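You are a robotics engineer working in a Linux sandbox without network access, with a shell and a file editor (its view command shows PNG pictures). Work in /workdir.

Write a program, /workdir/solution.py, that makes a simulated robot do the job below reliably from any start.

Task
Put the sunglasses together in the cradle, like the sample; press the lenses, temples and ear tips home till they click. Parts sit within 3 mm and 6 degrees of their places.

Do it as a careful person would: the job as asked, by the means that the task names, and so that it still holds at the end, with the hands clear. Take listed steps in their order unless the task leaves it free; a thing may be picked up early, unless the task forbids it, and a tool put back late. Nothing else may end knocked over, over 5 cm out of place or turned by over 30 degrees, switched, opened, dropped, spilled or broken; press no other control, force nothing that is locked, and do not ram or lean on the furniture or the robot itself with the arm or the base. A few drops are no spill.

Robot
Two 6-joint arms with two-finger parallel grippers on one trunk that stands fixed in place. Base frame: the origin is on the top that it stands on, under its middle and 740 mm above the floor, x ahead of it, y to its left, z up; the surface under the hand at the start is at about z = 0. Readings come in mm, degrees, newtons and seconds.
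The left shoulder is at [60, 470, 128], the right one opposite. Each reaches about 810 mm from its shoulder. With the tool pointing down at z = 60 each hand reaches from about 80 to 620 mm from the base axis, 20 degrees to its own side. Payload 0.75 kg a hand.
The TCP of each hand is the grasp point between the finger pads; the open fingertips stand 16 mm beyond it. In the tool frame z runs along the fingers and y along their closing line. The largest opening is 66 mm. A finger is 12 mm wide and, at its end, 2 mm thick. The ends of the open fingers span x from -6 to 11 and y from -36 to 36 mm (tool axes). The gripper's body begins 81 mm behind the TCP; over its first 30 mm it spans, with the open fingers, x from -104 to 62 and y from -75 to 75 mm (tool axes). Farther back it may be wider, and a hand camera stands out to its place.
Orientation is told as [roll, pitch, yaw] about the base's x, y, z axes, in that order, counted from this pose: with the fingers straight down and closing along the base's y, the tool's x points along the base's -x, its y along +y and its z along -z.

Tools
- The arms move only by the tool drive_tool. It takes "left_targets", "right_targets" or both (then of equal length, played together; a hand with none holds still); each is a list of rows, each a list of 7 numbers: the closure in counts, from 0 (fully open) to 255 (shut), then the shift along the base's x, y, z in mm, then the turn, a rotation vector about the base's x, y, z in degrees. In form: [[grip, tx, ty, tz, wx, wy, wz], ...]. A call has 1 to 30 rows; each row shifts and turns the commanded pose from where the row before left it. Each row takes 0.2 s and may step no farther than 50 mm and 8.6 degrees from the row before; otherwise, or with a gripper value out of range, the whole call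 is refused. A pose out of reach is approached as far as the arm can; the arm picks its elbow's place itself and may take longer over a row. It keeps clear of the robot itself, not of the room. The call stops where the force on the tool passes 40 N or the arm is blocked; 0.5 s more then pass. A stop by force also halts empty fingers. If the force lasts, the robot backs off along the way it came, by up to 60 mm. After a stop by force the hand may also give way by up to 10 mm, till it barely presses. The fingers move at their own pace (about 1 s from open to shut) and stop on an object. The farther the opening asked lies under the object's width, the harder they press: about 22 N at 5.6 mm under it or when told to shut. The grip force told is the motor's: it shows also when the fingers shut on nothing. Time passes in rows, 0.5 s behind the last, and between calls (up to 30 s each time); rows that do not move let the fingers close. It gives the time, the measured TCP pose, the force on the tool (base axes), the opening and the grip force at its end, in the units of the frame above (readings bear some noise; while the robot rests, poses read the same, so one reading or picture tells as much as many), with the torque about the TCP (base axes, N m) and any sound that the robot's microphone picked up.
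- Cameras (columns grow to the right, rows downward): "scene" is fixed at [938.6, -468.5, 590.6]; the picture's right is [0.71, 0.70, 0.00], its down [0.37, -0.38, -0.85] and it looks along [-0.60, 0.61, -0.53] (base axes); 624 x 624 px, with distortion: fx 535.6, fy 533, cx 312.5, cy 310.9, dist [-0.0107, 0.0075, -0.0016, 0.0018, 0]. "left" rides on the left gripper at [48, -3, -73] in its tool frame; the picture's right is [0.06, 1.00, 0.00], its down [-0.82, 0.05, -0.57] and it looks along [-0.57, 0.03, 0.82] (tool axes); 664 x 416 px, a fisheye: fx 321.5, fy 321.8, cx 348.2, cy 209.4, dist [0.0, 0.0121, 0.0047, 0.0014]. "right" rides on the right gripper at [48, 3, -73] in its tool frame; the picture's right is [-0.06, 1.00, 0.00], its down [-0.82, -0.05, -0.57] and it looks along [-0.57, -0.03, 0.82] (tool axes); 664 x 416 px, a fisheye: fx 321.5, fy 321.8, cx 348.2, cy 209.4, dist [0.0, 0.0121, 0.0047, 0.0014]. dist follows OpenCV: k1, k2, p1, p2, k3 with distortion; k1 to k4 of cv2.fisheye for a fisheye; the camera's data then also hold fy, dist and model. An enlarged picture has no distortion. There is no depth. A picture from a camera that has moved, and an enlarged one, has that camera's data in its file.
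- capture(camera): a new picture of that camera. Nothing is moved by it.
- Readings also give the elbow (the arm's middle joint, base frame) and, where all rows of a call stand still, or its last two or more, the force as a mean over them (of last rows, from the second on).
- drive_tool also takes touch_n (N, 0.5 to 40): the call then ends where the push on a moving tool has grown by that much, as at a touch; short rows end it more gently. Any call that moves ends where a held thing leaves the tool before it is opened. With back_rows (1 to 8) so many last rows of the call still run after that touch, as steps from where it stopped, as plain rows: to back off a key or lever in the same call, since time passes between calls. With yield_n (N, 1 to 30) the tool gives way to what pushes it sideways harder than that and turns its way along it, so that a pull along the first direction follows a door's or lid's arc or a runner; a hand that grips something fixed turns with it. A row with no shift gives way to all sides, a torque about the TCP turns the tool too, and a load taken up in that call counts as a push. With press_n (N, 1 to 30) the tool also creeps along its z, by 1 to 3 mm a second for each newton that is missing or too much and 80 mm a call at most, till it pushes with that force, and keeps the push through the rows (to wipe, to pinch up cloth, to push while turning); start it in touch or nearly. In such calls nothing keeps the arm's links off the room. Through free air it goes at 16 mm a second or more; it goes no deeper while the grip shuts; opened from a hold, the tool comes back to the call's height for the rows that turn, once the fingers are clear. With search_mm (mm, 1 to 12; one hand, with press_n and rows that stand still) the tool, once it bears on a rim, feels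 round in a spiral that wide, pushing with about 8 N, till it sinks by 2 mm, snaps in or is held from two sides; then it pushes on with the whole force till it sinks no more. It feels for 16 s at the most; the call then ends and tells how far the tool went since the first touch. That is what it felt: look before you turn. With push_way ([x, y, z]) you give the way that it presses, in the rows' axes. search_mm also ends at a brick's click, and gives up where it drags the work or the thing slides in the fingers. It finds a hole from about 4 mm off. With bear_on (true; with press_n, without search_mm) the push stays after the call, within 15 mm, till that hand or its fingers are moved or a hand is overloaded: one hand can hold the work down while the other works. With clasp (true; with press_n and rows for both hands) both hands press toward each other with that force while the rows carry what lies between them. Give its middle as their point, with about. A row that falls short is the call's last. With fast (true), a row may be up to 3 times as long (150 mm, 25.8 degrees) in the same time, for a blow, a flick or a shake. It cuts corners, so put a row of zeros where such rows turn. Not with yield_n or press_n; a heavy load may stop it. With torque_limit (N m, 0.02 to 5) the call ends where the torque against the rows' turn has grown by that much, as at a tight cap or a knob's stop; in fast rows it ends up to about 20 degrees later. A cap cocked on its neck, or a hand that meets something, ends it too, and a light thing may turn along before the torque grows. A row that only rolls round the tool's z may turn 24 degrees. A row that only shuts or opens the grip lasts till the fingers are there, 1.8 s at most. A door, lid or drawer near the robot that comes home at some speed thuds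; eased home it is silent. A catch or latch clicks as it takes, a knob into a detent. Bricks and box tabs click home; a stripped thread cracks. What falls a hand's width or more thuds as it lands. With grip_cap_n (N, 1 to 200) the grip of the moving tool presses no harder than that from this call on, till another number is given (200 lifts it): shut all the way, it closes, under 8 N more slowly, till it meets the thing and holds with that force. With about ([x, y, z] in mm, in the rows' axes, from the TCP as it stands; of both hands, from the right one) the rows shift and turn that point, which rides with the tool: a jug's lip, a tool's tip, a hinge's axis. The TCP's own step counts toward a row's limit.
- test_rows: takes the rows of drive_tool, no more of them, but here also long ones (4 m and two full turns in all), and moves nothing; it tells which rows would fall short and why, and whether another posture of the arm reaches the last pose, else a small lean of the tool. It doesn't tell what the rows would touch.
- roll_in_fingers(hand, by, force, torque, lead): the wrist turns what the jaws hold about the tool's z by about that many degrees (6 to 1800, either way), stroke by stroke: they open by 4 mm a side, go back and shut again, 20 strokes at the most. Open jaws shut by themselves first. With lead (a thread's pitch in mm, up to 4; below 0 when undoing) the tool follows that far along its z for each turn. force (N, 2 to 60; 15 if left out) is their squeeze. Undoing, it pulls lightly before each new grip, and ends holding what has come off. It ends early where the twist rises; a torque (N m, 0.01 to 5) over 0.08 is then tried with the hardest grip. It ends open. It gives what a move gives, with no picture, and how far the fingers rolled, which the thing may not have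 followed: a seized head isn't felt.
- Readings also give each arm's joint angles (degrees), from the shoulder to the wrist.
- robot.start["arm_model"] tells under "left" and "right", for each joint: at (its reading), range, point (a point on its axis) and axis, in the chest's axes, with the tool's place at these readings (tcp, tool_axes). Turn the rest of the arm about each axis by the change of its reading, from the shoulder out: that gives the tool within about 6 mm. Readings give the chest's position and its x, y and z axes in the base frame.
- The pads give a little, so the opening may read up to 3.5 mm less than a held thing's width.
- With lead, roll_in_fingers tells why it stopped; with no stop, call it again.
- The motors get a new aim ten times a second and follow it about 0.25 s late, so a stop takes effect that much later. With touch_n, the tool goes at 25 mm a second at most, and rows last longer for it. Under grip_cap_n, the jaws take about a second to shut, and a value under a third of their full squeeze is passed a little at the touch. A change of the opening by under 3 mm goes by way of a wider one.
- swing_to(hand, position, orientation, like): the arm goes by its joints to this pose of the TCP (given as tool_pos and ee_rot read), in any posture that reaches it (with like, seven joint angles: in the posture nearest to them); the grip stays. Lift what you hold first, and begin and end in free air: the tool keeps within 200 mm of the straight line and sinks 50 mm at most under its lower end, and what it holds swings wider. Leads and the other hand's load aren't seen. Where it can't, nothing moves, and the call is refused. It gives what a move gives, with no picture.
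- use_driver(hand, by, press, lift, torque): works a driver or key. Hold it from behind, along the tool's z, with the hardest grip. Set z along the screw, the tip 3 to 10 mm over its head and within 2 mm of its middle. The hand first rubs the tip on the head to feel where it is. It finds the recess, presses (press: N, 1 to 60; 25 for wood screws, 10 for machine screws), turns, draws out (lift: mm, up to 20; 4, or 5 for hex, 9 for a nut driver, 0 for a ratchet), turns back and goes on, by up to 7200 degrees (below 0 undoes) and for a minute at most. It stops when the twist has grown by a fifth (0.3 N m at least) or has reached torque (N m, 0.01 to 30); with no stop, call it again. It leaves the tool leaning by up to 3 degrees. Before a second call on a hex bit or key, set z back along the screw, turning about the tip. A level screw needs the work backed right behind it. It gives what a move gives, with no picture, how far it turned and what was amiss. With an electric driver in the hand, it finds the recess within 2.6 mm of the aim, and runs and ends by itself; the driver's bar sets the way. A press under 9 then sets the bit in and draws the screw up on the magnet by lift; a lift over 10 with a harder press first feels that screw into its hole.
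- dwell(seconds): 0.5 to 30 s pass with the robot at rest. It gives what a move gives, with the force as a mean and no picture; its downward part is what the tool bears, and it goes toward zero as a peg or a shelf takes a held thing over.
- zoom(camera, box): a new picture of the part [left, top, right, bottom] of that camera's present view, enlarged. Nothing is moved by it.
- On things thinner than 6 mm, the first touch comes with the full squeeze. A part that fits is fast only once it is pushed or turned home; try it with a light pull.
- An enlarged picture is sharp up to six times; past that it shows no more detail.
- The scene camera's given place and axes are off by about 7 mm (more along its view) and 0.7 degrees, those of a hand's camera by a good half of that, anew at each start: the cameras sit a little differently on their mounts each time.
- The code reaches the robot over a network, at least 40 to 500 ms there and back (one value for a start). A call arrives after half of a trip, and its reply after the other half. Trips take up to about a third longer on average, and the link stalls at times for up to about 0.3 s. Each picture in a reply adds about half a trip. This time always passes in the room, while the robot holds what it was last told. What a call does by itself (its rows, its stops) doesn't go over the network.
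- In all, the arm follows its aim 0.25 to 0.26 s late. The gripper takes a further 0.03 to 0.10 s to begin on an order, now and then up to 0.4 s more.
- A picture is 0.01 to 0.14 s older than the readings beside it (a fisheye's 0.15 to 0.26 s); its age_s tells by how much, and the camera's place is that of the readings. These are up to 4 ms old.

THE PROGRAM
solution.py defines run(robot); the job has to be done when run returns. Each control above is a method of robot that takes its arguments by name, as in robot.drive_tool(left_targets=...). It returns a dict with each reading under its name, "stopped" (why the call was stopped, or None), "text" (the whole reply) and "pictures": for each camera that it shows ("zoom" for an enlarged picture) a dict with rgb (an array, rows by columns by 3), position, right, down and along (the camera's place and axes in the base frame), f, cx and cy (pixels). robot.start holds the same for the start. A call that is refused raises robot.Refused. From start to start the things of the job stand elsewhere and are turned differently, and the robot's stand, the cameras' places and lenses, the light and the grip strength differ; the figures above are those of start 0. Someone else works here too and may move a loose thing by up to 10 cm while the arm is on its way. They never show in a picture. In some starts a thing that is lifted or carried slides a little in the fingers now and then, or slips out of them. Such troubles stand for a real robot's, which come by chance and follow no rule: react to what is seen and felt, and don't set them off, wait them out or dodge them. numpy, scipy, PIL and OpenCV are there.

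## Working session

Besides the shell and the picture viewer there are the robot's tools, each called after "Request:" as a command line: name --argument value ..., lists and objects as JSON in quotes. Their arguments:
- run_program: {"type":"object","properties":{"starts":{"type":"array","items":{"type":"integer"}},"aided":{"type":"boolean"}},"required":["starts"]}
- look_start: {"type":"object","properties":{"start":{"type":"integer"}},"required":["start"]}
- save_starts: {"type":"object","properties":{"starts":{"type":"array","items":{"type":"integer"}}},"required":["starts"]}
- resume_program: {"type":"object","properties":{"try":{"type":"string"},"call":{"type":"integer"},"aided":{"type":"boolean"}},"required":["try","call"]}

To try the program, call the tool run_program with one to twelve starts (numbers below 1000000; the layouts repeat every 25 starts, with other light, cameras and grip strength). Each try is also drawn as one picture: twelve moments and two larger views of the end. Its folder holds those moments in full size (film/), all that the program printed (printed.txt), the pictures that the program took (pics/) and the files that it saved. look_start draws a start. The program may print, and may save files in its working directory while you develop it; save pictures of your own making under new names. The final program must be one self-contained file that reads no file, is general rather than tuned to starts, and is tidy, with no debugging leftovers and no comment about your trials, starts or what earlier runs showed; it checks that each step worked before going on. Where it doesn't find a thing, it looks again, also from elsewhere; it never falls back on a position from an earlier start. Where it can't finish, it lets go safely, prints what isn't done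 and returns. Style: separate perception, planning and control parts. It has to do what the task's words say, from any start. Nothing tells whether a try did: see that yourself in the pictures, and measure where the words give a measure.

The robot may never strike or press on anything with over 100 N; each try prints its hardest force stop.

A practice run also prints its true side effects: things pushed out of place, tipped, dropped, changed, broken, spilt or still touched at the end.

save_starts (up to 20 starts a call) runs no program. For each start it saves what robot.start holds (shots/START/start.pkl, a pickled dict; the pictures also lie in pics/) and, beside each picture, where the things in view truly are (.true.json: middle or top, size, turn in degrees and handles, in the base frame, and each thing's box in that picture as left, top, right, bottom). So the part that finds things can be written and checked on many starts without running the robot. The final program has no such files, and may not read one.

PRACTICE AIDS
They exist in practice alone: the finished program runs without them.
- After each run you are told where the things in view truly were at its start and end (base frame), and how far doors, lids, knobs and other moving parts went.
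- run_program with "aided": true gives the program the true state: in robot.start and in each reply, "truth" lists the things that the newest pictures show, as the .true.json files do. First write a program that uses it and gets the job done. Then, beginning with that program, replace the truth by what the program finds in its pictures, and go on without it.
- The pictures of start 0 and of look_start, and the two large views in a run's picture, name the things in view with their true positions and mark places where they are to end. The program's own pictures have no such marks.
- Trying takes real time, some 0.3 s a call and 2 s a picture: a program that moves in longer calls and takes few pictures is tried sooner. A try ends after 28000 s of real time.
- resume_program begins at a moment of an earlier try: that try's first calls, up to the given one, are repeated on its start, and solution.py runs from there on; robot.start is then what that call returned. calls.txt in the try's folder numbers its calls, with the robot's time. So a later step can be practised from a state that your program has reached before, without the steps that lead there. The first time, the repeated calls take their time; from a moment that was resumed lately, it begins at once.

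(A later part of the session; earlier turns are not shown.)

```bash
cd /workdir; grep -v "settle" runs/022_start116/log.txt | awk '/TRANSFER left temple/{f=1} f' | head -70 | cut -c1-170; echo ======; grep -v "settle" runs/022_start7/log.txt | awk '/TRANSFER right lens/{f=1} f' | head -60 | cut -c1-170
```

```text
TRANSFER left temple left 5.5 5 1.67 frame move
  [232] l sees left temple 0.84 n165 [-0.19 -0.99  0.08] [ 0.1 -0.1 -0.4] tr 1.12
  [236] l sees left temple 0.88 n227 [-0.15  0.29 -0.17] [ 0.   0.  -0.2] tr 0.33
   width 5.5
  [242] l sees left temple 0.80 n247 [ 0.51 -0.16  0.09] [-0.1 -0.5  1.4] tr 0.33
  [245] l load left temple True 0.82 0.82 1 [ 0. -0. -0.] [0. 0. 0.] 5.5
  [247] l sees frame 0.89 n189 [-0.18  0.34  0.03] [ 0.   0.1 -0.3] tr 0.60
  [250] l sees frame 0.87 n165 [0.05 0.44 0.12] [-0.2  0.1  0.1] tr 0.35
  [255] EXTRA ['heard: snap'] None
   lower (0, 0) [-0.46  1.18  0.98]
   press 2 [-0.76  0.74 -0.02]
left temple: it does not click
CHECKPOINT  258 t 276.2
TRANSFER left temple left 6.5 5 3.53 frame move
  [260] l load left temple True 0.83 0.83 1 [ 0.44  0.   -0.34] [-0.5 -0.3 -0.5] 5.5
  [262] l sees frame 0.07! n202 [-0.04  0.19  0.01] [-0.2 -0.  -0.1] tr 0.38
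  [262] l sees frame 0.27! n142 [11.48 -8.84  0.23] [0.8 1.7 1.3] tr 15.51
left temple: the frame is not seen where it was
CHECKPOINT  264 t 281.8
  [267] l sees frame 0.00! n309 [-0.01  0.01 -0.01] [-0.  0.  0.] tr 0.02
  [267] l sees frame 0.07! n342 [6.02 5.15 0.71] [-0.8 -1.   0.5] tr 8.37
  [364] l confirm frame False score 0.58 0.19 0.45 0.30 0.30 0.07 0.11 0.06 0.11 0.05 0.32 0.19 0.21 0.11 0.48 0.11 0.30 0.12 0.04 0.14 0.20 [270.  36.   5.] 12 0
  [377] l confirm frame False score 0.59 0.09 0.42 0.18 0.25 0.06 0.25 0.32 0.13 0.20 0.36 0.29 0.30 0.06 0.00 0.13 0.28 0.04 0.24 0.16 0.07 [234. 135.   5.] 24 0
  [390] l confirm frame False score 0.58 0.10 0.42 0.14 0.28 0.08 0.16 0.29 0.19 0.10 0.17 0.23 0.19 0.09 0.25 0.27 0.29 0.10 0.28 0.26 0.04 [219. 285.   5.] 36 0
  [395] l confirm frame False score 0.57 0.09 0.27 0.17 0.19 0.16 0.27 0.00 0.05 0.06 0.39 0.04 0.00 0.06 0.37 0.19 0.11 [435. 141.   5.] 66 0
  [400] l confirm frame False score 0.61 0.15 0.26 0.26 0.10 0.09 0.49 0.24 0.24 0.15 0.00 0.29 0.14 0.14 0.24 0.06 0.13 0.09 0.00 0.23 0.26 0.10 0.49 0.20 0.38 [447. 528
  [419] l confirm frame False score 0.61 0.12 0.44 0.28 0.45 0.09 0.11 0.27 0.27 0.11 0.50 0.39 0.36 0.08 0.19 0.30 0.18 0.09 0.36 0.03 0.18 [ 66. 201.   5.] -6 0
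  [429] l confirm frame False score 0.60 0.06 0.20 0.14 0.14 0.16 0.38 0.38 0.38 0.08 0.34 0.25 0.12 0.09 0.40 0.00 0.30 [78. 69.  5.] 84 0
Stopped: the frame is not found.
TRANSFER left temple left 6.5 4 2.48 temple tray move
  [437] l load left temple True 0.76 0.76 1 [1.41 0.08 0.26] [ 0.1  1.7 -0.3] 5.5
  [439] l sees temple tray 0.76 n59 [ 0.22 -0.77 -0.47] [ 0.   0.1 -0.2] tr 0.70
  [442] l sees temple tray 0.28! n50 [-0.21  0.11 -0.16] [-0.3  0.  -0.3] tr 0.49
left temple: the left hand does not get to its place
TRANSFER left temple left 6.5 6 4.49 temple tray move
  [462] l load left temple True 0.77 0.77 1 [ 0.41 -0.08 -0.86] [-0.3  2.6  0.7] 5.5
  [464] l sees temple tray 0.91 n58 [ 0.22 -0.28 -0.38] [-0.1  0.1 -0.1] tr 0.35
  [467] l sees temple tray 0.31! n45 [-0.04  0.28  0.14] [-0.1 -0.   0. ] tr 0.25
left temple: the left hand does not get to its place
TRANSFER left temple left 6.5 9 6.53 temple tray move
  [487] l load left temple True 0.81 0.81 1 [ 0.06  0.02 -0.25] [-0.  2. -0.] 5.5
  [489] l sees temple tray 0.98 n57 [ 0.48  0.12 -0.16] [-0.2  0.2 -0.3] tr 0.77
  [492] l sees temple tray 0.34! n47 [-0.01  0.32  0.1 ] [-0.2  0.  -0.1] tr 0.40
left temple: the left hand does not get to its place
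Not mounted: frame, left temple, left ear tip, right ear tip
END mounted 3 clicks 4 pops 0 calls 518 real 979 cpu 45
======
TRANSFER right lens right 37.2 0 4.46 None move
  [240] r sees right lens 1.00 n189 [ 0.25 -0.16 -0.09] [-0.  -0.1 -0.2] tr 0.29
  [244] r sees right lens 1.00 n257 [-0.02  0.   -0.16] [-0.  -0.1 -0. ] tr 0.10
   width 35.5
  [250] r sees right lens 1.00 n197 [-0.45  0.35  0.02] [ 0.3  0.1 -0. ] tr 0.53
  [253] r load right lens True 1.00 1.00 1 [3.1  0.04 0.23] [ 0.  -0.2 -0.5] 35.5
   lower (0, 0) [0.6  1.39 0.07]
  [263] r sees right lens 0.92 n215 [ 0.52  1.68 -0.18] [ 0.1  0.  -0.3] tr 1.78
CHECKPOINT  263 t 274.8
TRANSFER right lens left 37.2 12 2.71 frame move
  [268] l sees right lens 0.96 n192 [0.09 0.02 0.22] [-0.1  0.1 -0. ] tr 0.20
  [272] l sees right lens 0.95 n265 [-0.24 -0.22  0.12] [0.1 0.2 0. ] tr 0.28
   width 35.5
  [279] l sees right lens 1.00 n199 [ 0.22 -0.79  0.5 ] [ 0.4 -0.   1. ] tr 1.02
  [282] l load right lens True 0.96 0.96 1 [ 0. -0.  0.] [0. 0. 0.] 35.5
  [284] l sees frame 0.87 n168 [-0.12 -0.01 -0.02] [ 0.   0.  -0.1] tr 0.14
  [287] l sees frame 0.77 n228 [-0.69 -0.24  0.4 ] [-0.2  0.2 -0.2] tr 0.61
  [290] EXTRA ['heard: snap'] None
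   lower (0, 0) [0.47 0.01 0.05]
   press 2 [-0.29  1.23  0.22]
right lens: it does not click
CHECKPOINT  304 t 320.9
TRANSFER right lens left 37.2 -24 3.9 frame move
  [308] l sees right lens 0.90 n182 [0.31 0.1  0.46] [-0.2  0.   0.6] tr 0.46
  [312] l sees right lens 0.93 n255 [-0.09  0.18 -0.05] [-0.2 -0.  -0. ] tr 0.20
   width 35.6
  [324] l sees right lens 0.72 n191 [0.63 2.14 0.49] [ 0.1 -1.2  0.2] tr 2.36
  [326] l load right lens True 0.67 0.72 23 [-0.  0.  0.] [0. 0. 0.] 35.5
  [328] l sees frame 0.23! n168 [0.56 0.47 0.05] [-0.1 -0.   0.1] tr 0.75
  [328] l sees frame 0.32! n180 [4.12 0.63 0.35] [0.6 0.9 0.1] tr 4.03
right lens: the frame is not seen where it was
CHECKPOINT  330 t 350.4
  [333] l sees frame 0.26! n32 [ 0.56  0.01 -0.11] [ 0.   0.  -0.1] tr 0.51
  [333] l sees frame 0.48! n27 [ 0.59 -0.24 -0.02] [ 0.3 -0.2 -3.1] tr 3.47
  [397] l confirm frame False score 0.61 0.05 0.25 0.08 0.24 [ 450. -261.    5.] 90 0
  [405] l confirm frame False score 0.58 0.10 0.14 0.12 0.23 0.06 0.18 0.17 0.17 0.10 0.25 [ 555. -186.    5.] 84 0
  [410] l confirm frame False score 0.64 0.54 1.00 0.23 0.26 0.08 0.17 [ 567. -561.    5.] -156 0
  [412] l confirm frame False score 0.59 0.09 0.18 [ 531. -243.    5.] 144 0
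  [428] l confirm frame False score 0.68 0.07 0.29 0.18 0.14 [ 588. -435.    5.] 96 0
  [430] l confirm frame False score 0.61 0.09 0.20 0.16 0.29 0.14 0.37 0.10 0.33 [ 534. -303.    5.] -18 0
  [440] l confirm frame False score 0.65 0.08 0.21 0.12 0.19 0.09 0.19 0.07 0.18 0.07 0.29 [ 240. -261.    5.] 12 0
  [442] l confirm frame False score 0.60 0.04 0.14 [ 348. -321.    5.] 108 0
  [455] l confirm frame False score 0.62 0.12 0.27 0.09 0.26 [ 186. -159.    5.] 84 0
  [457] l confirm frame False score 0.60 0.05 0.08 0.08 0.24 [ 321. -207.    5.] 120 0
  [476] l confirm frame False score 0.63 0.10 0.15 0.07 0.17 0.09 0.21 [  36. -108.    5.] 66 0
  [478] l confirm frame False score 0.58 0.03 0.27 [  15. -369.    5.] -78 0
  [497] l confirm frame False score 0.64 0.11 0.12 0.08 0.24 0.11 0.19 0.07 0.26 0.12 0.18 0.04 0.29 [ -24. -117.    5.] 96 0
  [502] l confirm frame False score 0.66 0.12 0.15 0.07 0.21 0.04 0.13 0.12 0.13 [-135. -258.    5.] 84 0
Stopped: the frame is not found.
TRANSFER right lens left 36.5 -24 1.46 None move
  [513] l load right lens True 0.65 0.73 22 [-0.95 -0.57 -1.55] [-0.6 12.  -0.4] 35.5
right lens: it has slid in the fingers
TRANSFER right lens left 36.5 -12 1.47 None move
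  [518] l load right lens True 0.86 0.86 1 [0.39 0.16 0.41] [ 1.2 -1.6 -0.5] 35.5
   lower (0, 0) [ 0.35 -0.05  2.57]
   lower (0, 0) [ 0.43 -0.01  2.52]
   lower (0, 0) [ 0.43 -0.1   2.43]
  [528] l sees right lens 0.15! n221 [-0.22 -4.54  0.76] [-0.1  1.1  5.2] tr 5.69
  [528] l sees right lens 0.15! n220 [-0.3  -4.61  0.48] [-0.2  0.6  5.3] tr 5.81
right lens: the right lens is not seen where it was
```

```bash
cd /workdir; grep -v "settle" runs/022_start111/log.txt | awk '/TRANSFER (left|right) temple/{f=1} f' | head -90 | cut -c1-150
```

```text
TRANSFER right temple left 5.5 15 2.28 frame move
  [217] l sees right temple 0.81 n180 [-1.95  0.81  1.21] [-0.1  0.5  0.2] tr 1.91
  [221] l sees right temple 0.89 n231 [ 0.62 -0.08  0.14] [0.1 0.2 0.7] tr 0.91
   width 5.5
  [228] l sees right temple 0.70 n237 [-0.2  -0.37  0.3 ] [-0.3 -0.1  0.6] tr 0.37
  [231] l load right temple True 0.76 0.76 1 [0.9  0.   1.91] [0.  0.2 0.1] 5.5
  [233] l sees frame 0.73 n161 [ 0.7  -1.07  0.06] [0.1 0.  0. ] tr 1.16
  [236] l sees frame 0.68 n188 [ 0.   -0.07  0.19] [0.1 0.  0.1] tr 0.14
   lower (0, 0) [ 0.23 -0.16  2.44]
  [239] EXTRA ['heard: snap'] None
   press 2 [ 0.27 -0.27 -0.07]
  [243] l sees right temple 0.83 n205 [-0.31 -0.52  0.13] [-0.8  0.  -0.9] tr 0.76
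CHECKPOINT  243 t 275.8
TRANSFER left temple left 10.8 40 5.62 frame move
  [247] l sees left temple 0.98 n181 [ 0.42 -1.12  0.82] [0.1 0.3 0.3] tr 1.42
  [251] l sees left temple 0.92 n222 [ 0.31 -0.1   0.88] [-0.1  0.4 -0.3] tr 0.89
   width 9.2
  [259] l sees left temple 0.79 n193 [-0.86 -0.05 -0.49] [-0.1  1.1  0.3] tr 0.62
  [262] l load left temple True 0.76 0.76 1 [ 0.81  0.01 -0.25] [-0.2 -0.6 -0.2] 9.2
  [264] l sees frame 0.43! n114 [-0.24 -0.26  0.17] [-0.   0.1  0. ] tr 0.43
  [264] l sees frame 0.42! n118 [-0.43 -0.34  0.1 ] [ 0.  -0.  -0.1] tr 0.51
left temple: the frame is not seen where it was
CHECKPOINT  266 t 304.9
  [271] r sees frame 0.59 n436 [-0.09 -0.33 -0.  ] [ 0.1 -0.   0.3] tr 0.57
TRANSFER left temple left 10.2 38 10.4 temple tray move
  [275] l load left temple True 0.82 0.82 1 [ 0. -0.  0.] [0. 0. 0.] 9.2
  [277] l sees temple tray 0.97 n68 [0.62 0.41 0.18] [ 0.   0.1 -0.2] tr 0.58
  [280] l sees temple tray 0.97 n76 [0.04 0.02 0.27] [-0.   0.1 -0.1] tr 0.12
   lower (0, 0) [0.12 0.63 1.8 ]
  [291] l sees left temple 0.88 n198 [ 1.43 -0.26  1.44] [0.2 9.1 0.9] tr 5.73
CHECKPOINT  291 t 337.2
TRANSFER left temple left 10.8 40 5.64 frame move
  [295] l sees left temple 0.98 n180 [0.9  0.62 0.7 ] [0.1 0.2 0.1] tr 0.60
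  [299] l sees left temple 0.95 n219 [0.94 0.38 0.5 ] [ 0.   0.2 -0. ] tr 0.53
   width 9.0
  [305] l sees left temple 0.75 n191 [0.12 0.12 0.08] [ 0.6  0.3 -0.9] tr 1.07
  [308] l load left temple True 0.75 0.84 34 [0.71 0.07 1.05] [-0.3  3.3 -0.1] 8.8
  [310] l sees frame 0.44! n103 [-0.66 -0.    0.29] [-0.   0.1 -0.2] tr 0.80
  [310] l sees frame 0.43! n114 [-0.87 -0.12  0.15] [ 0.  -0.  -0.3] tr 0.94
left temple: the frame is not seen where it was
CHECKPOINT  312 t 366.0
  [316] r sees frame 0.59 n446 [-0.49 -0.08  0.09] [ 0. -0.  0.] tr 0.51
TRANSFER left temple left 9.8 43 3.93 frame move
  [320] l load left temple True 0.83 0.83 1 [ 2.64 -0.09  0.23] [-0.4 -4.8 -0.1] 8.8
left temple: it has slid in the fingers
CHECKPOINT  322 t 385.7
TRANSFER left temple left 9.8 38 10.4 temple tray move
  [325] l load left temple True 0.78 0.78 1 [ 2.19 -0.03  0.28] [-0.3  2.3 -0.3] 8.7
  [327] l sees temple tray 0.00! n0 [0. 0. 0.] [0. 0. 0.] 
  [330] l sees temple tray 0.99 n74 [ 0.05 -1.02 -0.74] [-0.1  0.2  0. ] tr 1.01
   lower (0, 0) [0.11 0.07 3.46]
  [338] l sees left temple 0.96 n198 [ 1.15 -0.31  1.47] [-0.2  1.8  0.8] tr 0.56
CHECKPOINT  338 t 403.4
TRANSFER left temple left 10.8 40 5.57 frame move
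  [342] l sees left temple 0.96 n177 [-0.06  0.39 -0.1 ] [-0.   0.2  0.1] tr 0.45
  [346] l sees left temple 0.95 n215 [-0.09  0.33 -0.6 ] [ 0.  -0.4 -0.2] tr 0.60
   width 8.8
  [352] l sees left temple 0.87 n185 [-1.66 -0.98 -1.03] [ 0.5  1.  -0.3] tr 2.09
  [355] l load left temple True 0.83 0.83 1 [0.41 0.06 0.44] [-0.2 -0.1 -0.2] 8.8
  [357] l sees frame 0.41! n115 [-0.27  0.14  0.12] [-0.   0.  -0.2] tr 0.47
  [357] l sees frame 0.43! n119 [-0.39  0.03  0.14] [-0.  -0.1 -0.3] tr 0.57
left temple: the frame is not seen where it was
CHECKPOINT  359 t 429.3
  [363] r sees frame 0.60 n455 [ 0.09 -0.11  0.5 ] [-0. -0. -0.] tr 0.45
TRANSFER left temple left 9.8 40 2.7 frame move
  [367] l load left temple True 0.84 0.84 1 [ 0. -0.  0.] [0. 0. 0.] 8.8
  [369] l sees frame 0.42! n108 [-0.39  0.48  0.26] [ 0.   0.1 -0.1] tr 0.78
  [369] l sees frame 0.44! n114 [-0.62  0.29  0.11] [-0.  -0.  -0.4] tr 0.96
left temple: the frame is not seen where it was
CHECKPOINT  371 t 450.3
  [375] r sees frame 0.59 n455 [-0.14  0.22 -0.03] [ 0. -0.  0.] tr 0.24
TRANSFER left temple left 9.7 40 2.7 frame move
  [379] l load left temple True 0.83 0.83 1 [0.98 0.03 0.55] [-0.5  1.8 -0.2] 8.7
  [381] l sees frame 0.42! n111 [-0.5   0.26  0.35] [ 0.   0.1 -0.1] tr 0.77
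  [381] l sees frame 0.45! n116 [-0.77  0.07  0.19] [ 0.   0.  -0.3] tr 0.94
left temple: the frame is not seen where it was
CHECKPOINT  383 t 471.8
  [387] r sees frame 0.58 n463 [0.61 0.25 0.18] [ 0.  -0.   0.1] tr 0.64
TRANSFER left temple left 9.3 41 2.81 frame move
  [391] l load left temple True 0.90 0.90 1 [2.59 0.03 1.75] [-0.   4.5 -0.4] 8.3
  [393] l sees frame 0.45! n114 [-0.38  0.61  0.27] [ 0.   0.1 -0.1] tr 0.89
  [393] l sees frame 0.43! n112 [-0.59  0.48  0.15] [ 0.1  0.1 -0.3] tr 1.02
left temple: the frame is not seen where it was
CHECKPOINT  395 t 493.1
  [399] r sees frame 0.59 n454 [ 0.28  0.29 -0.02] [ 0. -0.  0.] tr 0.36
TRANSFER left temple left 9.3 46 10.68 temple tray move
  [403] l load left temple True 0.93 0.93 1 [1.66 0.02 1.12] [-0.3  1.9 -0.3] 8.2
  [405] l sees temple tray 0.00! n0 [0. 0. 0.] [0. 0. 0.] 
  [408] l sees temple tray 1.00 n76 [-0.11 -0.95 -0.39] [-0.  -0.1  0.2] tr 1.10
   lower (0, 0) [-0.14 -0.64  6.13]
```

```bash
cd /workdir; cat dev/lib2.py dev/mont.py dev/f1.py dev/p1.py dev/aid.py; ls runs/022_start111 | head -30; ls runs/022_start111/pics | head -3; ls runs/022_start111/film
```

```text
import sys,pickle,json,glob,time,os
for f in sorted(glob.glob('/workdir/src/*.py')): exec(compile(open(f).read(),f,'exec'))
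exec(open('/workdir/dev/aid.py').read())
np.set_printoptions(suppress=True,precision=2,linewidth=200)
def sheet(ims,cols,sz,f='/tmp/m.jpg'):
    ims=[cv2.resize(i,(sz,int(sz*ims[0].shape[0]/ims[0].shape[1])),interpolation=cv2.INTER_AREA) for i in ims]
    while len(ims)%cols: ims.append(ims[0]*0)
    cv2.imwrite(f,np.vstack([np.hstack(ims[i:i+cols]) for i in range(0,len(ims),cols)]))
def moves(run,h,T0=None):
    L=pickle.load(open(f'/workdir/runs/{run}/log.pkl','rb')); K=Linkage(L['start'],h); T=T0; out=[]
    for n,k,a,r in L['log']:
        if k=='swing_to' and a['hand']==h: T=pose(Rotation.from_euler('xyz',a['orientation'],degrees=True).as_matrix()@TOOL_DOWN,a['position'])
        if k=='drive_tool' and h+'_targets' in a and T is not None:
            for row in a[h+'_targets']: T=pose(turn(np.array(row[4:])*DEG)@T[:3,:3],T[:3,3]+row[1:4])
        if h+'_tool_pos' in r and T is not None:
            q=K.read(r); out.append((n,k,a,K.solve(T,q),q,r,T))
    return K,out
def set_state(w,s):
    w.belief.poses,w.belief.slots,w.belief.covariance,w.parents,w.joints,w.openings=dict(s['poses']),{k:v for k,v in s['slots'].items() if k in s['poses']},s['cov'].copy(),dict(s['parents']),dict(s['joints']),dict(s['openings'])
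def fmt(d): return f'{d[:3].round(2)} {(d[3:]/DEG).round(2)}'
def load_run(run):
    d=sorted(glob.glob(f'/workdir/runs/{run}*'))[0]; L=pickle.load(open(d+'/log.pkl','rb')); L['dir']=d
    files={}
    for f in sorted(glob.glob(d+'/pics/*.json')):
        j=json.load(open(f)); files.setdefault((tuple(j['position']),j['f'],j['cx'],j.get('age_s')),f[:-5]+'.png')
    L['P']={n:(files.get((tuple(p['position']),p['f'],p['cx'],p.get('age_s'))),p) for n,c,p in L['pics']}
    return L
def pic_of(L,n):
    f,p=L['P'][n]; return Picture(dict(p,rgb=cv2.imread(f)[:,:,::-1]))
#!/usr/bin/env python3
import sys,cv2,numpy as np
# mont.py out cols size files...
out=sys.argv[1]; cols=int(sys.argv[2]); sz=int(sys.argv[3]); ims=[]
for f in sys.argv[4:]:
    i=cv2.imread(f)
    if i is None: continue
    s=sz/i.shape[1]; i=cv2.resize(i,None,fx=s,fy=s,interpolation=cv2.INTER_AREA if s<1 else cv2.INTER_CUBIC)
    cv2.putText(i,f.split('/')[-1][:-4],(3,14),0,0.5,(0,255,255),1)
    ims.append(i)
rows=[]
for r in range(0,len(ims),cols):
    sub=ims[r:r+cols]; h=max(i.shape[0] for i in sub)
    row=np.zeros((h,sz*cols,3),np.uint8)
    for k,i in enumerate(sub): row[:i.shape[0],k*sz:k*sz+min(sz,i.shape[1])]=i[:,:sz]
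    rows.append(row)
cv2.imwrite(out,np.vstack(rows))
exec(open('/workdir/dev/lib2.py').read())
run,h,a,b=sys.argv[1],sys.argv[2],int(sys.argv[3]),int(sys.argv[4])
K,M=moves(run,h); L=pickle.load(open(f'/workdir/runs/{run}/log.pkl','rb'))
ex={}
for l in open(f'/workdir/runs/{run}/log.txt'):
    m=re.match(r'\s*\[(\d+)\] EXTRA (.*)',l)
    if m: ex[int(m[1])]=m[2][:40]
p0=None
for n,k,ar,aim,q,r,T in M:
    if a<=n<=b and k!='zoom':
        p=carry(K.tool(q),FINGERTIP); p0=p if p0 is None else p0
        Rz=turn(-Z*q[0])
        tau=(aim-q-Arm.USUAL_SAG)*Arm.STIFFNESS
        print(n,k[:5],'pos',(Rz@(p-p0)).round(1),'aim',(Rz@(carry(K.tool(aim-Arm.USUAL_SAG),FINGERTIP)-p)).round(1),'pull',((aim-q)/DEG).round(2),'F',(Rz@r[h+'_ft_force']).round(1),'w',round(r[h+'_gripper_width'],1),round(r[h+'_finger_force']),ex.get(n,''))
print('q',(q/DEG).round())
exec(open('/workdir/dev/lib2.py').read())
def chain(w,n):
    for k in range(5):
        o=Planner(w,n).next_transfer()
        if not o: print(' -----',end='|'); break
        print(f'{n[0].upper()}{o.side[0]}{o.grip.width:.0f}/{np.arcsin(-o.grip.tool[2,0])/DEG:.0f}'+(f' {o.cost-1.3:.1f}' if k==0 else ''),end='|' if o.goal is PARTS[n].seat else '>' if o.goal.parent is None else '>T>')
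        w.put(n,o.goal.parent,o.goal.pose,spread(1,1))
        if o.goal is PARTS[n].seat: break
    w.put(n,PARTS[n].seat.parent,PARTS[n].seat.pose,spread(1,1))
def layout(s):
    st=pickle.load(open(f'/workdir/shots/{s}/start.pkl','rb')); w=World(st); put_truth(w,pickle.load(open(f'/workdir/shots/{s}/truth.pkl','rb'))); return w
if sys.argv[0].endswith('p1.py'):
  for s in (map(int,sys.argv[1:]) if sys.argv[1:] else range(25)):
    w=layout(s); t0=time.time(); print(f'{s:2d}',end=' |')
    for kind in ('frame','lens','temple','ear tip'):
        for n in easiest_order(w,[n for n in PARTS if PARTS[n].kind==kind]): chain(w,n)
    print(f'{time.time()-t0:.0f}s',flush=True)
def truth_poses(truth):
    out={}; T={t['name']:t for t in truth if 'size' in t}
    F=lambda t,z:flat_pose(*t['centre'][:2],z,t['yaw']*DEG)
    if 'frame cradle' in T: out['cradle']=F(T['frame cradle'],14)
    if 'mounted sample' in T: out['sample']=F(T['mounted sample'],30)
    if 'sunglasses frame' in T: t=T['sunglasses frame']; out['frame']=F(t,t['centre'][2]-6.5)@pose(None,[0,-1.2,0])
    if 'left tinted lens' in T: out['lens tray']=F(T['left tinted lens'],0)@pose(None,[-44,44.3,0])
    if 'left temple' in T: out['temple tray']=F(T['left temple'],0)@pose(None,[39.3,-44.6,0])
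    return out
def put_truth(world,truth):
    for n,F in truth_poses(truth).items():
        if n in world.parents: continue
        world.put(n,None,F,spread(2,(8,8,2)) if n=='frame' else spread((2,2,.1),(.05,.05,1)))
        for k,p in PARTS.items():
            if p.store and p.store.parent==n: world.put(k,n,p.store.pose,spread((.4,.4,.1),(.2,.2,.5)))
def draw(im,pic,o,M,reach=4,mag=3):
    if len(o.points)==0: return im
    U,n,_=o.seen(pic,M); d,ok=find_edges(pic,U,n,o.colours,np.full(len(U),float(reach)))
    for u,t,k in zip(U.clip(-1e4,1e4),(U+n*d[:,None]*mag).clip(-1e4,1e4),ok):
        if k: cv2.line(im,tuple((u*8).astype(int)),tuple((t*8).astype(int)),(0,255,255),1,cv2.LINE_AA,3)
        cv2.circle(im,tuple((u*8).astype(int)),8,(255,255,0) if k else (255,0,255),-1,cv2.LINE_AA,3)
    return im
def bgr(pic): return np.ascontiguousarray(pic.rgb[:,:,::-1].astype(np.uint8))
calls.txt
ck_1020.pkl
ck_1160.pkl
ck_1313.pkl
ck_1325.pkl
ck_1559.pkl
ck_157.pkl
ck_1703.pkl
ck_1753.pkl
ck_1768.pkl
ck_1784.pkl
ck_1799.pkl
ck_1816.pkl
ck_1874.pkl
ck_1897.pkl
ck_1919.pkl
ck_1939.pkl
ck_212.pkl
ck_243.pkl
ck_266.pkl
ck_291.pkl
ck_312.pkl
ck_322.pkl
ck_338.pkl
ck_359.pkl
ck_371.pkl
ck_383.pkl
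ck_395.pkl
ck_418.pkl
ck_439.pkl
000_left.json
000_left.png
000_right.json
00_0s.png
01_43s.png
02_116s.png
03_182s.png
04_352s.png
05_544s.png
06_749s.png
07_926s.png
08_1263s.png
09_1552s.png
10_2009s.png
11_2133s.png
```

```bash
cd /workdir; grep -v "settle" runs/022_start121/log.txt | awk '/TRANSFER (left|right) temple/{f=1} f' | head -50 | cut -c1-130; R=runs/022_start111; python3 dev/mont.py /tmp/m.jpg 2 700 $R/ov_0264.jpg $R/ov_0271.jpg $R/ov_0236.jpg $R/ov_0262.jpg
```

```text
TRANSFER right temple left 5.5 50 3.3 frame move
  [171] l sees right temple 0.77 n208 [-0.04  1.32 -0.15] [ 0.1 -0.   0.2] tr 0.76
  [175] l sees right temple 0.84 n253 [-0.02 -0.03 -0.03] [0.1 0.  0.4] tr 0.12
   width 5.3
  [181] l sees right temple 0.79 n229 [ 0.3  -0.27  0.42] [ 0.2 -0.3 -0.1] tr 0.55
  [184] l load right temple True 0.80 0.80 1 [ 1.45 -0.03  0.08] [ 0.2  1.6 -0. ] 5.3
  [186] l sees frame 0.38! n261 [-0.09  0.74 -0.16] [-0.   0.1  0. ] tr 0.73
  [186] l sees frame 0.35! n270 [-0.03  0.91 -0.07] [ 0.1 -0.1  0.1] tr 0.77
right temple: the frame is not seen where it was
CHECKPOINT  188 t 206.8
  [193] r sees frame 0.55 n461 [-0.17  0.59  0.62] [-0.1 -0.1  0.1] tr 0.88
TRANSFER right temple left 6.3 52 2.23 frame move
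  [197] l load right temple True 0.78 0.78 1 [-0.  0. -0.] [0. 0. 0.] 5.3
  [199] l sees frame 0.43! n240 [-0.31  0.73 -0.2 ] [ 0.   0.1 -0. ] tr 0.81
  [199] l sees frame 0.43! n241 [-0.25  0.59 -0.3 ] [ 0.   0.1 -0. ] tr 0.70
right temple: the frame is not seen where it was
CHECKPOINT  201 t 227.7
  [205] r sees frame 0.56 n453 [-0.26  0.13  0.07] [-0.1  0.  -0. ] tr 0.31
TRANSFER right temple left 6.3 52 2.23 frame move
  [209] l load right temple True 0.74 0.88 42 [ 1.66 -0.05  0.91] [ 0.4  3.3 -1.4] 5.3
  [211] l sees frame 0.44! n225 [-0.08  0.46 -0.54] [0. 0. 0.] tr 0.73
  [211] l sees frame 0.42! n219 [-0.08  0.69 -0.36] [ 0.1 -0.   0.1] tr 0.77
right temple: the frame is not seen where it was
CHECKPOINT  213 t 250.7
  [217] r sees frame 0.55 n451 [-0.44  0.16 -0.06] [-0.1  0.1 -0. ] tr 0.46
TRANSFER right temple left 6.3 55 2.34 frame move
  [221] l load right temple True 0.74 0.91 42 [ 1.79 -0.08  0.77] [ 0.6 -0.8 -0.1] 5.3
  [223] l sees frame 0.51 n227 [-0.22  0.26 -0.46] [ 0.1  0.1 -0.1] tr 0.61
  [226] l sees frame 0.89 n158 [-0.02 -0.38 -0.  ] [ 0.1  0.3 -0.1] tr 0.17
   lower (0, 0) [ 1.88 -2.63  7.99]
   lower (0, 0) [ 1.88 -0.78  7.97]
   lower (0, 0) [ 1.27 -1.38  7.91]
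  [245] l load right temple True 0.73 0.90 42 [-0.  0. -0.] [0. 0. 0.] 5.3
  [247] l sees frame 0.46! n222 [ 0.09 -1.31  0.18] [ 0.2 -0.1 -0.9] tr 2.03
  [247] l sees frame 0.45! n222 [-0.03 -0.87  0.52] [ 0.3  0.2 -1.3] tr 2.08
right temple: the frame is not seen where it was
CHECKPOINT  249 t 295.9
  [253] r sees frame 0.61 n428 [-0.05 -1.55 -0.18] [-0.2  0.  -1. ] tr 2.69
TRANSFER right temple left 6.3 54 2.29 frame move
  [257] l load right temple True 0.72 0.91 42 [ 1.55 -0.21 12.15] [ 2.2 77.   1.3] 5.3
right temple: it has slid in the fingers
CHECKPOINT  259 t 317.1
CHECKPOINT  267 t 331.1
  [272] l confirm right temple True score 0.97 0.90 0.69 0.55 0.43 0.07 0.60 0.09 0.23 0.03 0.32 0.91 0.61 [100. 293.  23.] 87 96
TRANSFER left temple left 5.5 25 2.15 frame move
  [276] l sees left temple 0.87 n210 [-0.3  -0.1   0.19] [ 0.  -0.1  0.2] tr 0.45
  [280] l sees left temple 0.86 n254 [-0.17 -0.04  0.18] [ 0.1 -0.   0.2] tr 0.28
   width 5.5
  [286] l sees left temple 0.76 n237 [ 0.69 -0.6   0.24] [-0.7  0.5  1.5] tr 1.49
  [289] l load left temple True 0.81 0.81 1 [-0. -0. -0.] [0. 0. 0.] 5.5
```

View /tmp/m.jpg

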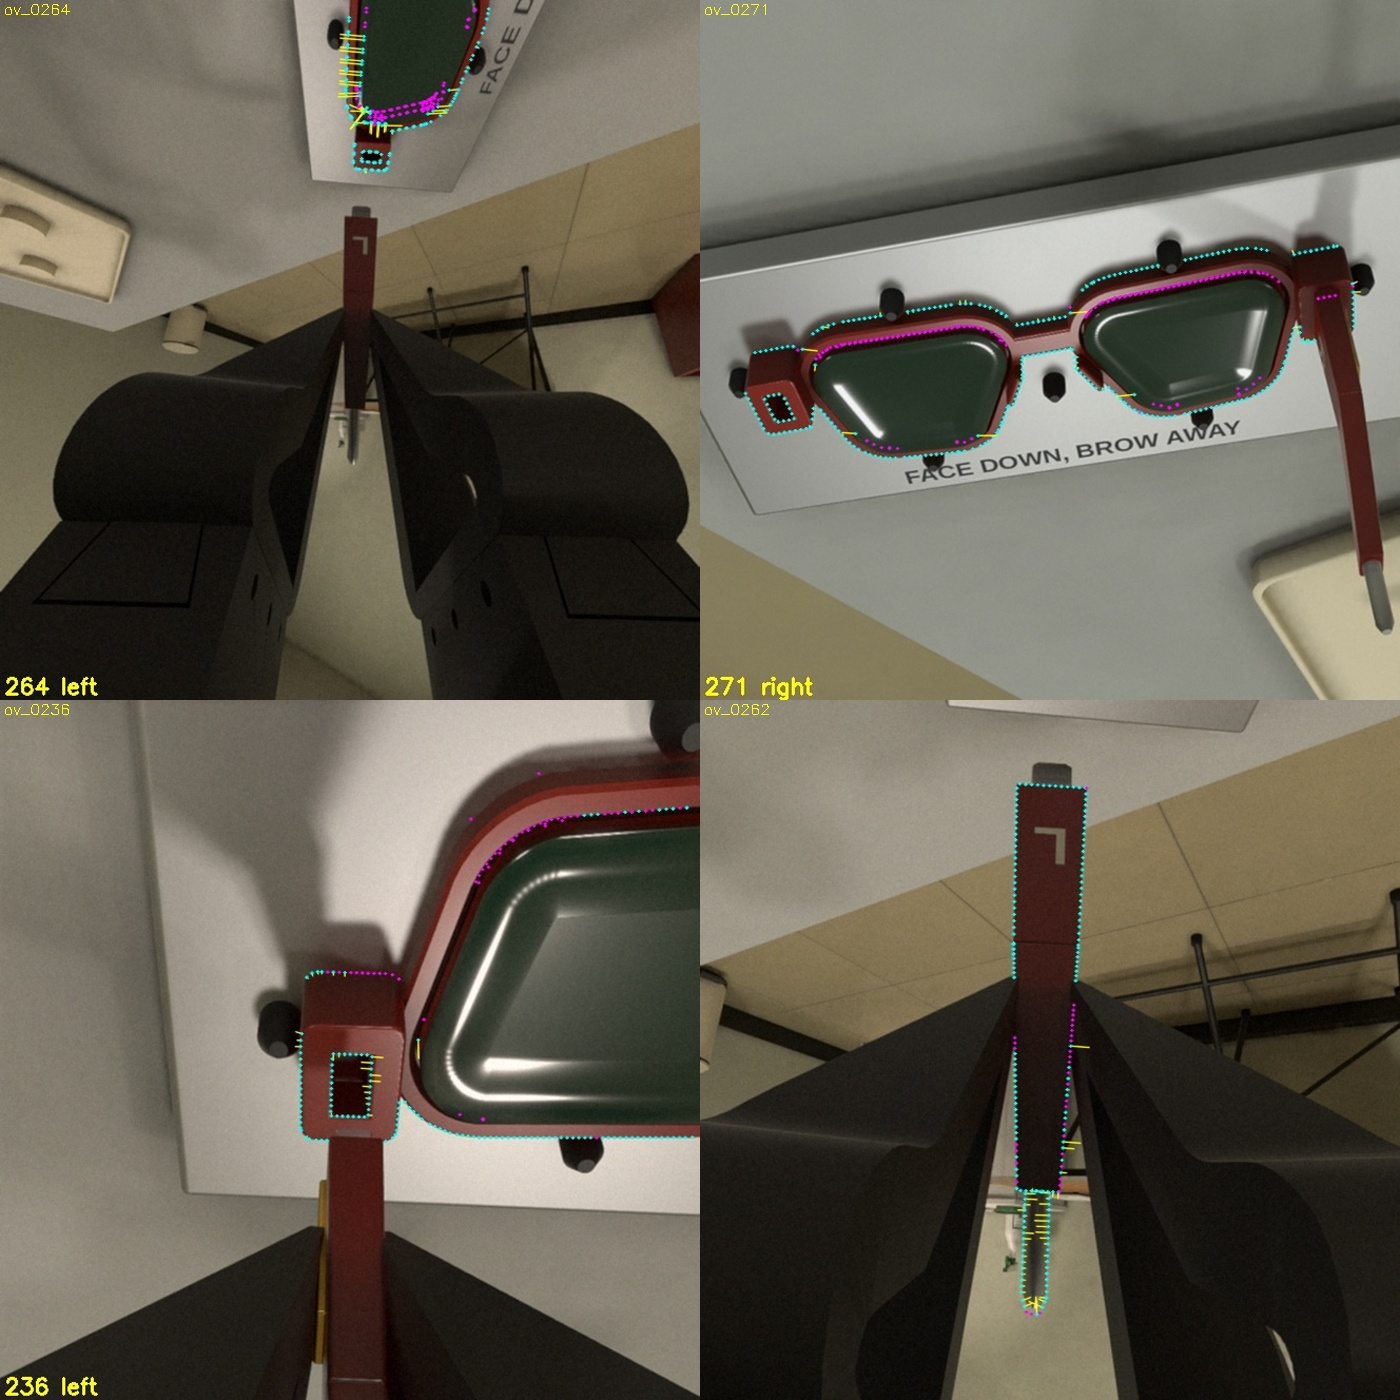

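```bash
cd /workdir; awk '/\[226\]/{f=1} f' runs/022_start121/log.txt | head -22 | cut -c1-130; python3 dev/f1.py 022_start121 left 224 244 | cut -c1-170
```

```text
  [226] l sees frame 0.89 n158 [-0.02 -0.38 -0.  ] [ 0.1  0.3 -0.1] tr 0.17
     settle [-0.07 -2.67 -3.38]
     settle [-1.44 -1.47 -0.28]
     settle [-0.84 -0.54 -0.47]
     settle [-0.03 -0.24 -0.01]
   lower (0, 0) [ 1.88 -2.63  7.99]
     settle [-1.32  3.24  1.33]
     settle [-0.53  1.33  1.72]
     settle [ 1.06 -0.22  2.78]
     settle [ 0.82 -0.68  1.38]
     settle [ 1.29  0.27 -0.01]
     settle [-0.36 -0.08 -0.37]
   lower (0, 0) [ 1.88 -0.78  7.97]
     settle [-2.26  1.25 -0.77]
     settle [0.16 0.55 1.45]
     settle [-0.36  0.3   0.72]
   lower (0, 0) [ 1.27 -1.38  7.91]
  [245] l load right temple True 0.73 0.90 42 [-0.  0. -0.] [0. 0. 0.] 5.3
  [247] l sees frame 0.46! n222 [ 0.09 -1.31  0.18] [ 0.2 -0.1 -0.9] tr 2.03
  [247] l sees frame 0.45! n222 [-0.03 -0.87  0.52] [ 0.3  0.2 -1.3] tr 2.08
right temple: the frame is not seen where it was
CHECKPOINT  249 t 295.9
224 drive pos [0. 0. 0.] aim [-1.8 -2.  -6.8] pull [-0.22 -0.55  0.08 -0.78 -0.49  0.53] F [1.9 0.1 2.8] w 5.3 28 
225 dwell pos [-0.4  0.4 -1.5] aim [-1.4 -2.4 -5.3] pull [-0.21 -0.57 -0.18 -0.5  -0.22  0.31] F [2.7 0.6 2.9] w 5.3 28 
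227 drive pos [ 1.8  0.4 -4.5] aim [ 2.  -4.1  0.1] pull [-0.3  -0.44 -1.23 -0.22  0.12 -0.33] F [-10.7   1.2   1.4] w 5.3 29 
228 drive pos [ 2.  -0.7 -4.3] aim [ 0.8 -4.4  1. ] pull [-0.37 -0.81 -0.7  -0.35 -0.13 -0.3 ] F [-5.8  0.4  1.1] w 5.3 29 
229 drive pos [ 1.7 -1.4 -4.8] aim [ 0.9 -4.4  3.4] pull [-0.35 -1.03 -0.69 -0.39 -0.06 -0.29] F [-6.3 -0.5  0.4] w 5.3 29 
230 drive pos [ 4.7 -2.3 -6.7] aim [-0.1 -2.5 -6.2] pull [-0.23 -0.28 -0.46 -0.74 -0.36  0.7 ] F [-9.2  0.6  5.6] w 5.3 29 
231 drive pos [ 4.8 -3.1 -6.2] aim [2.1 2.  0.6] pull [ 0.18 -0.66 -0.89 -0.3  -0.1  -0.35] F [-10.8  -0.9   1.2] w 5.3 28 
232 drive pos [ 3.1 -2.2 -6.6] aim [-2.4 -3.2  6.8] pull [-0.31 -2.03  0.5  -0.4  -0.32 -0.22] F [10.6  0.1 -0.6] w 5.3 29 
233 drive pos [ 0.9 -2.1 -7.6] aim [-1.4 -3.2  9.1] pull [-0.27 -2.07  0.18 -0.31 -0.1  -0.11] F [11.1  0.3 -1.5] w 5.3 29 
234 drive pos [ 1.1 -1.5 -6.2] aim [ 2.2 -4.  11. ] pull [-0.32 -1.59 -0.84 -0.3  -0.02 -0.35] F [-5.8  0.8 -1.8] w 5.3 29 
235 drive pos [ 1.2 -2.4 -4.9] aim [0.3 3.  7.3] pull [ 0.29 -1.73 -0.01 -0.82 -0.23  0.56] F [ 1.8 -0.4 -0.5] w 5.3 29 
236 drive pos [ 2.1 -1.2 -4.5] aim [-0.4 -2.4  5.9] pull [-0.2  -1.58 -0.12 -0.47 -0.18  0.12] F [5.2 1.2 0.3] w 5.3 29 
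237 drive pos [ 3.  -1.2 -6.7] aim [-3.4 -2.2 -8.6] pull [-0.23 -0.6   0.37 -0.7  -0.4   0.36] F [1.4 0.3 4.3] w 5.3 29 
238 drive pos [ 4.3 -1.  -4. ] aim [ 0.9 -3.6  2.2] pull [-0.29 -0.87 -0.87  0.02  0.09 -0.64] F [-11.1  -0.5   1.2] w 5.3 29 
239 drive pos [ 2.2 -2.  -6.3] aim [-0.9 -0.3 10.6] pull [-0.02 -2.18  0.14 -0.23 -0.07 -0.37] F [ 9.3  0.2 -2.3] w 5.3 29 
240 drive pos [ 2.3 -1.4 -5.6] aim [1.9 2.8 4.3] pull [ 0.26 -1.06 -0.79 -0.2   0.02 -0.12] F [-4.4 -1.5  0.3] w 5.3 28 
241 drive pos [ 3.5 -1.6 -6.9] aim [ 1.8  2.9 -1.1] pull [ 0.21 -0.6  -0.74 -0.3  -0.29  0.14] F [-9.8 -0.6  4.5] w 5.3 29 
242 drive pos [ 4.5 -1.2 -4.9] aim [1.9 2.3 4.1] pull [ 0.2  -1.07 -0.73 -0.22 -0.1  -0.48] F [-9.  -0.4  0.4] w 5.3 29 
243 drive pos [ 0.3 -0.7 22.5] aim [ 0.   0.6 15.3] pull [ 0.08 -2.48  0.13 -0.89 -0.36  0.21] F [ 9.   0.4 -3.2] w 5.3 29 
244 dwell pos [ 0.3 -0.6 22.7] aim [ 0.1  0.6 15.1] pull [ 0.06 -2.47  0.15 -0.89 -0.43  0.21] F [ 8.1  0.5 -4.2] w 5.3 29 
q [-10. -10.  90.   0. 110.   0.]
```

```bash
cd /workdir; grep -v "settle\|CHECKP" runs/022_start113/log.txt | awk '/TRANSFER/{f=1} f' | grep -v "sees.* \(0.[789]\|1.0\)" | head -120 | cut -c1-130
```

```text
TRANSFER frame right 16.7 15 2.13 cradle move
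   width 16.4
  [73] r load frame True 0.96 0.96 1 [0. 0. 0.] [0. 0. 0.] 16.4
   lower (0, 0) [0.12 0.38 2.98]
TRANSFER left lens right 37.2 0 2.04 frame move
   width 35.5
  [102] r load left lens True 0.96 0.96 1 [0. 0. 0.] [0. 0. 0.] 35.5
   lower (0, 0) [0.53 0.57 2.32]
   press 2 [ 0.47 -0.31  1.38]
  [115] EXTRA ['heard: snap'] None
   press 4 [ 0.26 -0.4   0.08]
TRANSFER right lens right 37.2 4 2.24 frame move
   width 35.5
  [138] r load right lens True 0.86 0.86 1 [3.52 0.07 0.03] [-0.3 -0.2 -0.7] 35.5
   lower (0, 0) [0.39 0.4  3.38]
   lower (0, 0) [0.89 0.79 3.09]
   lower (0, 0) [1.54 1.33 2.95]
   lower (0, 0) [1.52 1.42 2.81]
  [155] r load right lens True 0.87 0.87 1 [-0.  0.  0.] [0. 0. 0.] 35.5
   lower (0, 0) [0.67 0.74 3.2 ]
   lower (0, 0) [1.49 1.38 3.09]
   lower (0, 0) [2.05 1.84 2.98]
   lower (0, 0) [2.01 1.9  2.88]
  [169] r load right lens True 0.86 0.86 1 [-0.  0.  0.] [0. 0. 0.] 35.5
   lower (0, 1.3) [0.84 1.17 3.05]
   lower (0, 1.3) [0.38 1.04 2.77]
   lower (0, 1.3) [0.96 1.4  3.29]
  [190] r load right lens True 0.87 0.87 1 [-0.  0.  0.] [0. 0. 0.] 35.5
   lower (0, -1.3) [1.31 0.25 3.17]
   lower (0, -1.3) [0.27 0.72 4.38]
   lower (0, -1.3) [0.59 1.14 3.77]
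   lower (0, -1.3) [1.81 2.15 2.95]
   lower (0, -1.3) [1.78 2.03 2.93]
  [213] r load right lens True 0.89 0.89 1 [-0.  0.  0.] [0. 0. 0.] 35.5
   lower (0.9, 0) [0.09 0.55 3.06]
   lower (0.9, 0) [0.02 0.6  2.94]
   lower (0.9, 0) [0.54 1.12 2.94]
   lower (0.9, 0) [0.54 1.11 2.82]
  [233] r load right lens True 0.86 0.86 1 [-0.  0.  0.] [0. 0. 0.] 35.5
   lower (-0.9, 0) [ 0.14 -0.16  3.34]
   lower (-0.9, 0) [0.95 0.69 2.81]
   lower (-0.9, 0) [1.32 1.11 2.9 ]
   lower (-0.9, 0) [1.63 1.64 2.78]
  [247] r load right lens True 0.87 0.87 1 [-0.  0.  0.] [0. 0. 0.] 35.5
   lower (0, 2.6) [0.51 1.33 3.  ]
   lower (0, 2.6) [-0.09  0.43  3.11]
   lower (0, 2.6) [-0.02  0.48  3.11]
   lower (0, 2.6) [0.17 0.79 2.97]
   lower (0, 2.6) [0.79 1.39 3.07]
  [266] r load right lens True 0.89 0.89 1 [-0.  0.  0.] [0. 0. 0.] 35.5
   lower (0, -2.6) [ 0.81 -0.27  3.27]
   lower (0, -2.6) [1.31 0.14 3.26]
   lower (0, -2.6) [1.43 0.31 3.16]
   lower (0, -2.6) [1.5  0.47 3.16]
right lens: it does not go into its place
TRANSFER right lens right 36.5 3 3.72 lens tray move
  [283] r load right lens True 1.00 1.00 1 [4.13 0.05 0.  ] [-0.3 -0.8 -0.1] 35.1
   lower (0, 0) [ 2.74  0.44 -0.47]
TRANSFER right lens right 37.2 -4 2.33 frame move
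   width 35.5
  [309] r load right lens True 0.23 0.95 2 [-7.81 -0.04 -0.22] [-0.3  1.3 -0.2] 35.1
right lens: it has slid in the fingers
TRANSFER right lens right 36.1 -3 1.98 frame move
  [314] r load right lens True 0.95 0.95 1 [ 0. -0.  0.] [0. 0. 0.] 35.1
   lower (0, 0) [0.36 0.51 1.59]
  [326] EXTRA ['heard: snap'] None
   press 2 [ 0.42 -1.1   0.2 ]
TRANSFER right temple left 5.5 45 3.08 frame move
   width 5.5
  [351] l load right temple True 0.80 0.80 1 [ 3.41 -0.12  0.74] [ 0.1  0.9 -1.1] 5.5
   lower (0, 0) [ 0.52 -1.6   8.21]
   lower (0, 0) [-0.11 -0.64  8.16]
   lower (0, 0) [ 0.26 -1.43  8.16]
   lower (0, 0) [ 0.7  -2.03  8.22]
   lower (0, 0) [ 1.3  -2.93  7.67]
  [370] l load right temple True 0.78 0.78 1 [ 0. -0.  0.] [0. 0. 0.] 5.5
   lower (0, 0) [ 1.42 -0.37  7.96]
   lower (0, 0) [ 0.36 -0.17  8.05]
   lower (0, 0) [ 1.28 -1.48  8.14]
   lower (0, 0) [ 2.48 -3.75  7.61]
   lower (0, 0) [ 2.7  -3.91  7.67]
  [391] l load right temple True 0.78 0.78 1 [1.69 0.07 0.62] [-0.8  0.9 -0.6] 5.5
right temple: it has slid in the fingers
TRANSFER right temple left 6.5 47 2.13 frame move
  [396] l load right temple True 0.77 0.77 1 [ 0.13  0.06 -0.09] [-0.  -0.1 -0.6] 5.5
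   lower (0, 0) [ 1.15 -1.46  8.66]
   lower (0, 0) [ 0.58 -0.45  8.25]
   lower (0, 0) [ 0.64 -0.72  8.37]
   lower (0, 0) [ 0.87 -1.19  8.3 ]
   lower (0, 0) [ 2.22 -2.27  8.12]
  [419] l load right temple True 0.77 0.77 1 [ 0. -0.  0.] [0. 0. 0.] 5.5
  [424] l sees frame 0.67 n232 [0.24 0.01 0.25] [-0.   0.1 -0. ] tr 0.29
   lower (0, 0) [ 0.77 -0.97  8.7 ]
   lower (0, 0) [ 1.26 -1.95  8.49]
   lower (0, 0) [-0.68  0.55  8.48]
   lower (0, 0) [-0.26  0.06  8.58]
   lower (0, 0) [ 0.5  -1.02  8.6 ]
   lower (0, 0) [ 1.41 -2.4   8.16]
  [450] l load right temple True 0.77 0.77 1 [ 0. -0.  0.] [0. 0. 0.] 5.5
   lower (0, 1.3) [ 1.39 -0.97  8.65]
   lower (0, 1.3) [ 0.58 -0.35  8.33]
   lower (0, 1.3) [ 1.4  -1.41  8.37]
   lower (0, 1.3) [ 2.07 -3.    8.17]
   lower (0, 1.3) [ 2.26 -3.2   8.16]
  [473] l load right temple True 0.75 0.75 1 [ 0. -0.  0.] [0. 0. 0.] 5.5
   lower (0, -1.3) [ 0.61 -0.44  8.17]
   lower (0, -1.3) [ 1.95 -2.71  8.16]
   lower (0, -1.3) [ 1.85 -2.59  8.43]
   lower (0, -1.3) [ 2.84 -3.68  8.46]
  [487] l load right temple True 0.75 0.75 1 [ 0. -0.  0.] [0. 0. 0.] 5.5
   lower (0.9, 0) [ 0.81 -0.5   8.5 ]
   lower (0.9, 0) [ 1.64 -1.77  8.41]
   lower (0.9, 0) [ 1.97 -3.1   8.15]
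   lower (0.9, 0) [ 1.97 -3.57  8.11]
  [503] l load right temple True 0.78 0.78 1 [ 0. -0.  0.] [0. 0. 0.] 5.5
   lower (-0.9, 0) [ 1.16 -0.36  8.28]
   lower (-0.9, 0) [ 0.68 -0.99  8.35]
   lower (-0.9, 0) [ 0.31 -0.41  8.28]
   lower (-0.9, 0) [ 0.58 -1.23  8.2 ]
   lower (-0.9, 0) [ 1.78 -2.78  7.98]
```

```bash
cd /workdir; R=runs/022_start113; grep "^  \[\(13[0-9]\|14[0-9]\|34[0-9]\|35[0-9]\)\]" $R/log.txt | cut -c1-120; python3 dev/mont.py /tmp/m.jpg 3 600 $R/ov_0138.jpg $R/ov_0143.jpg $R/ov_0160.jpg $R/ov_0351.jpg $R/ov_0353.jpg $R/ov_0356.jpg
```

```text
  [135] r sees right lens 0.98 n198 [0.93 0.43 0.46] [-0.1 -0.1 -0.7] tr 1.26
  [138] r load right lens True 0.86 0.86 1 [3.52 0.07 0.03] [-0.3 -0.2 -0.7] 35.5
  [140] r sees frame 0.83 n123 [0.04 0.15 0.33] [-0.1 -0.  -0.1] tr 0.19
  [143] r sees frame 0.90 n217 [-0.02  0.15  0.17] [-0.3  0.2  0. ] tr 0.22
  [341] l sees right temple 0.84 n248 [ 0.02  0.2  -0.19] [ 0.1 -0.   0.3] tr 0.24
  [348] l sees right temple 0.80 n248 [-0.5   0.16 -0.06] [ 0.1 -0.2  0.8] tr 0.77
  [351] l load right temple True 0.80 0.80 1 [ 3.41 -0.12  0.74] [ 0.1  0.9 -1.1] 5.5
  [353] l sees frame 0.79 n234 [0.44 0.6  0.66] [-0.1  0.1 -0.1] tr 0.54
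  [356] l sees frame 0.76 n198 [ 0.14 -0.11 -0.  ] [ 0.   0.3 -0.2] tr 0.26
```

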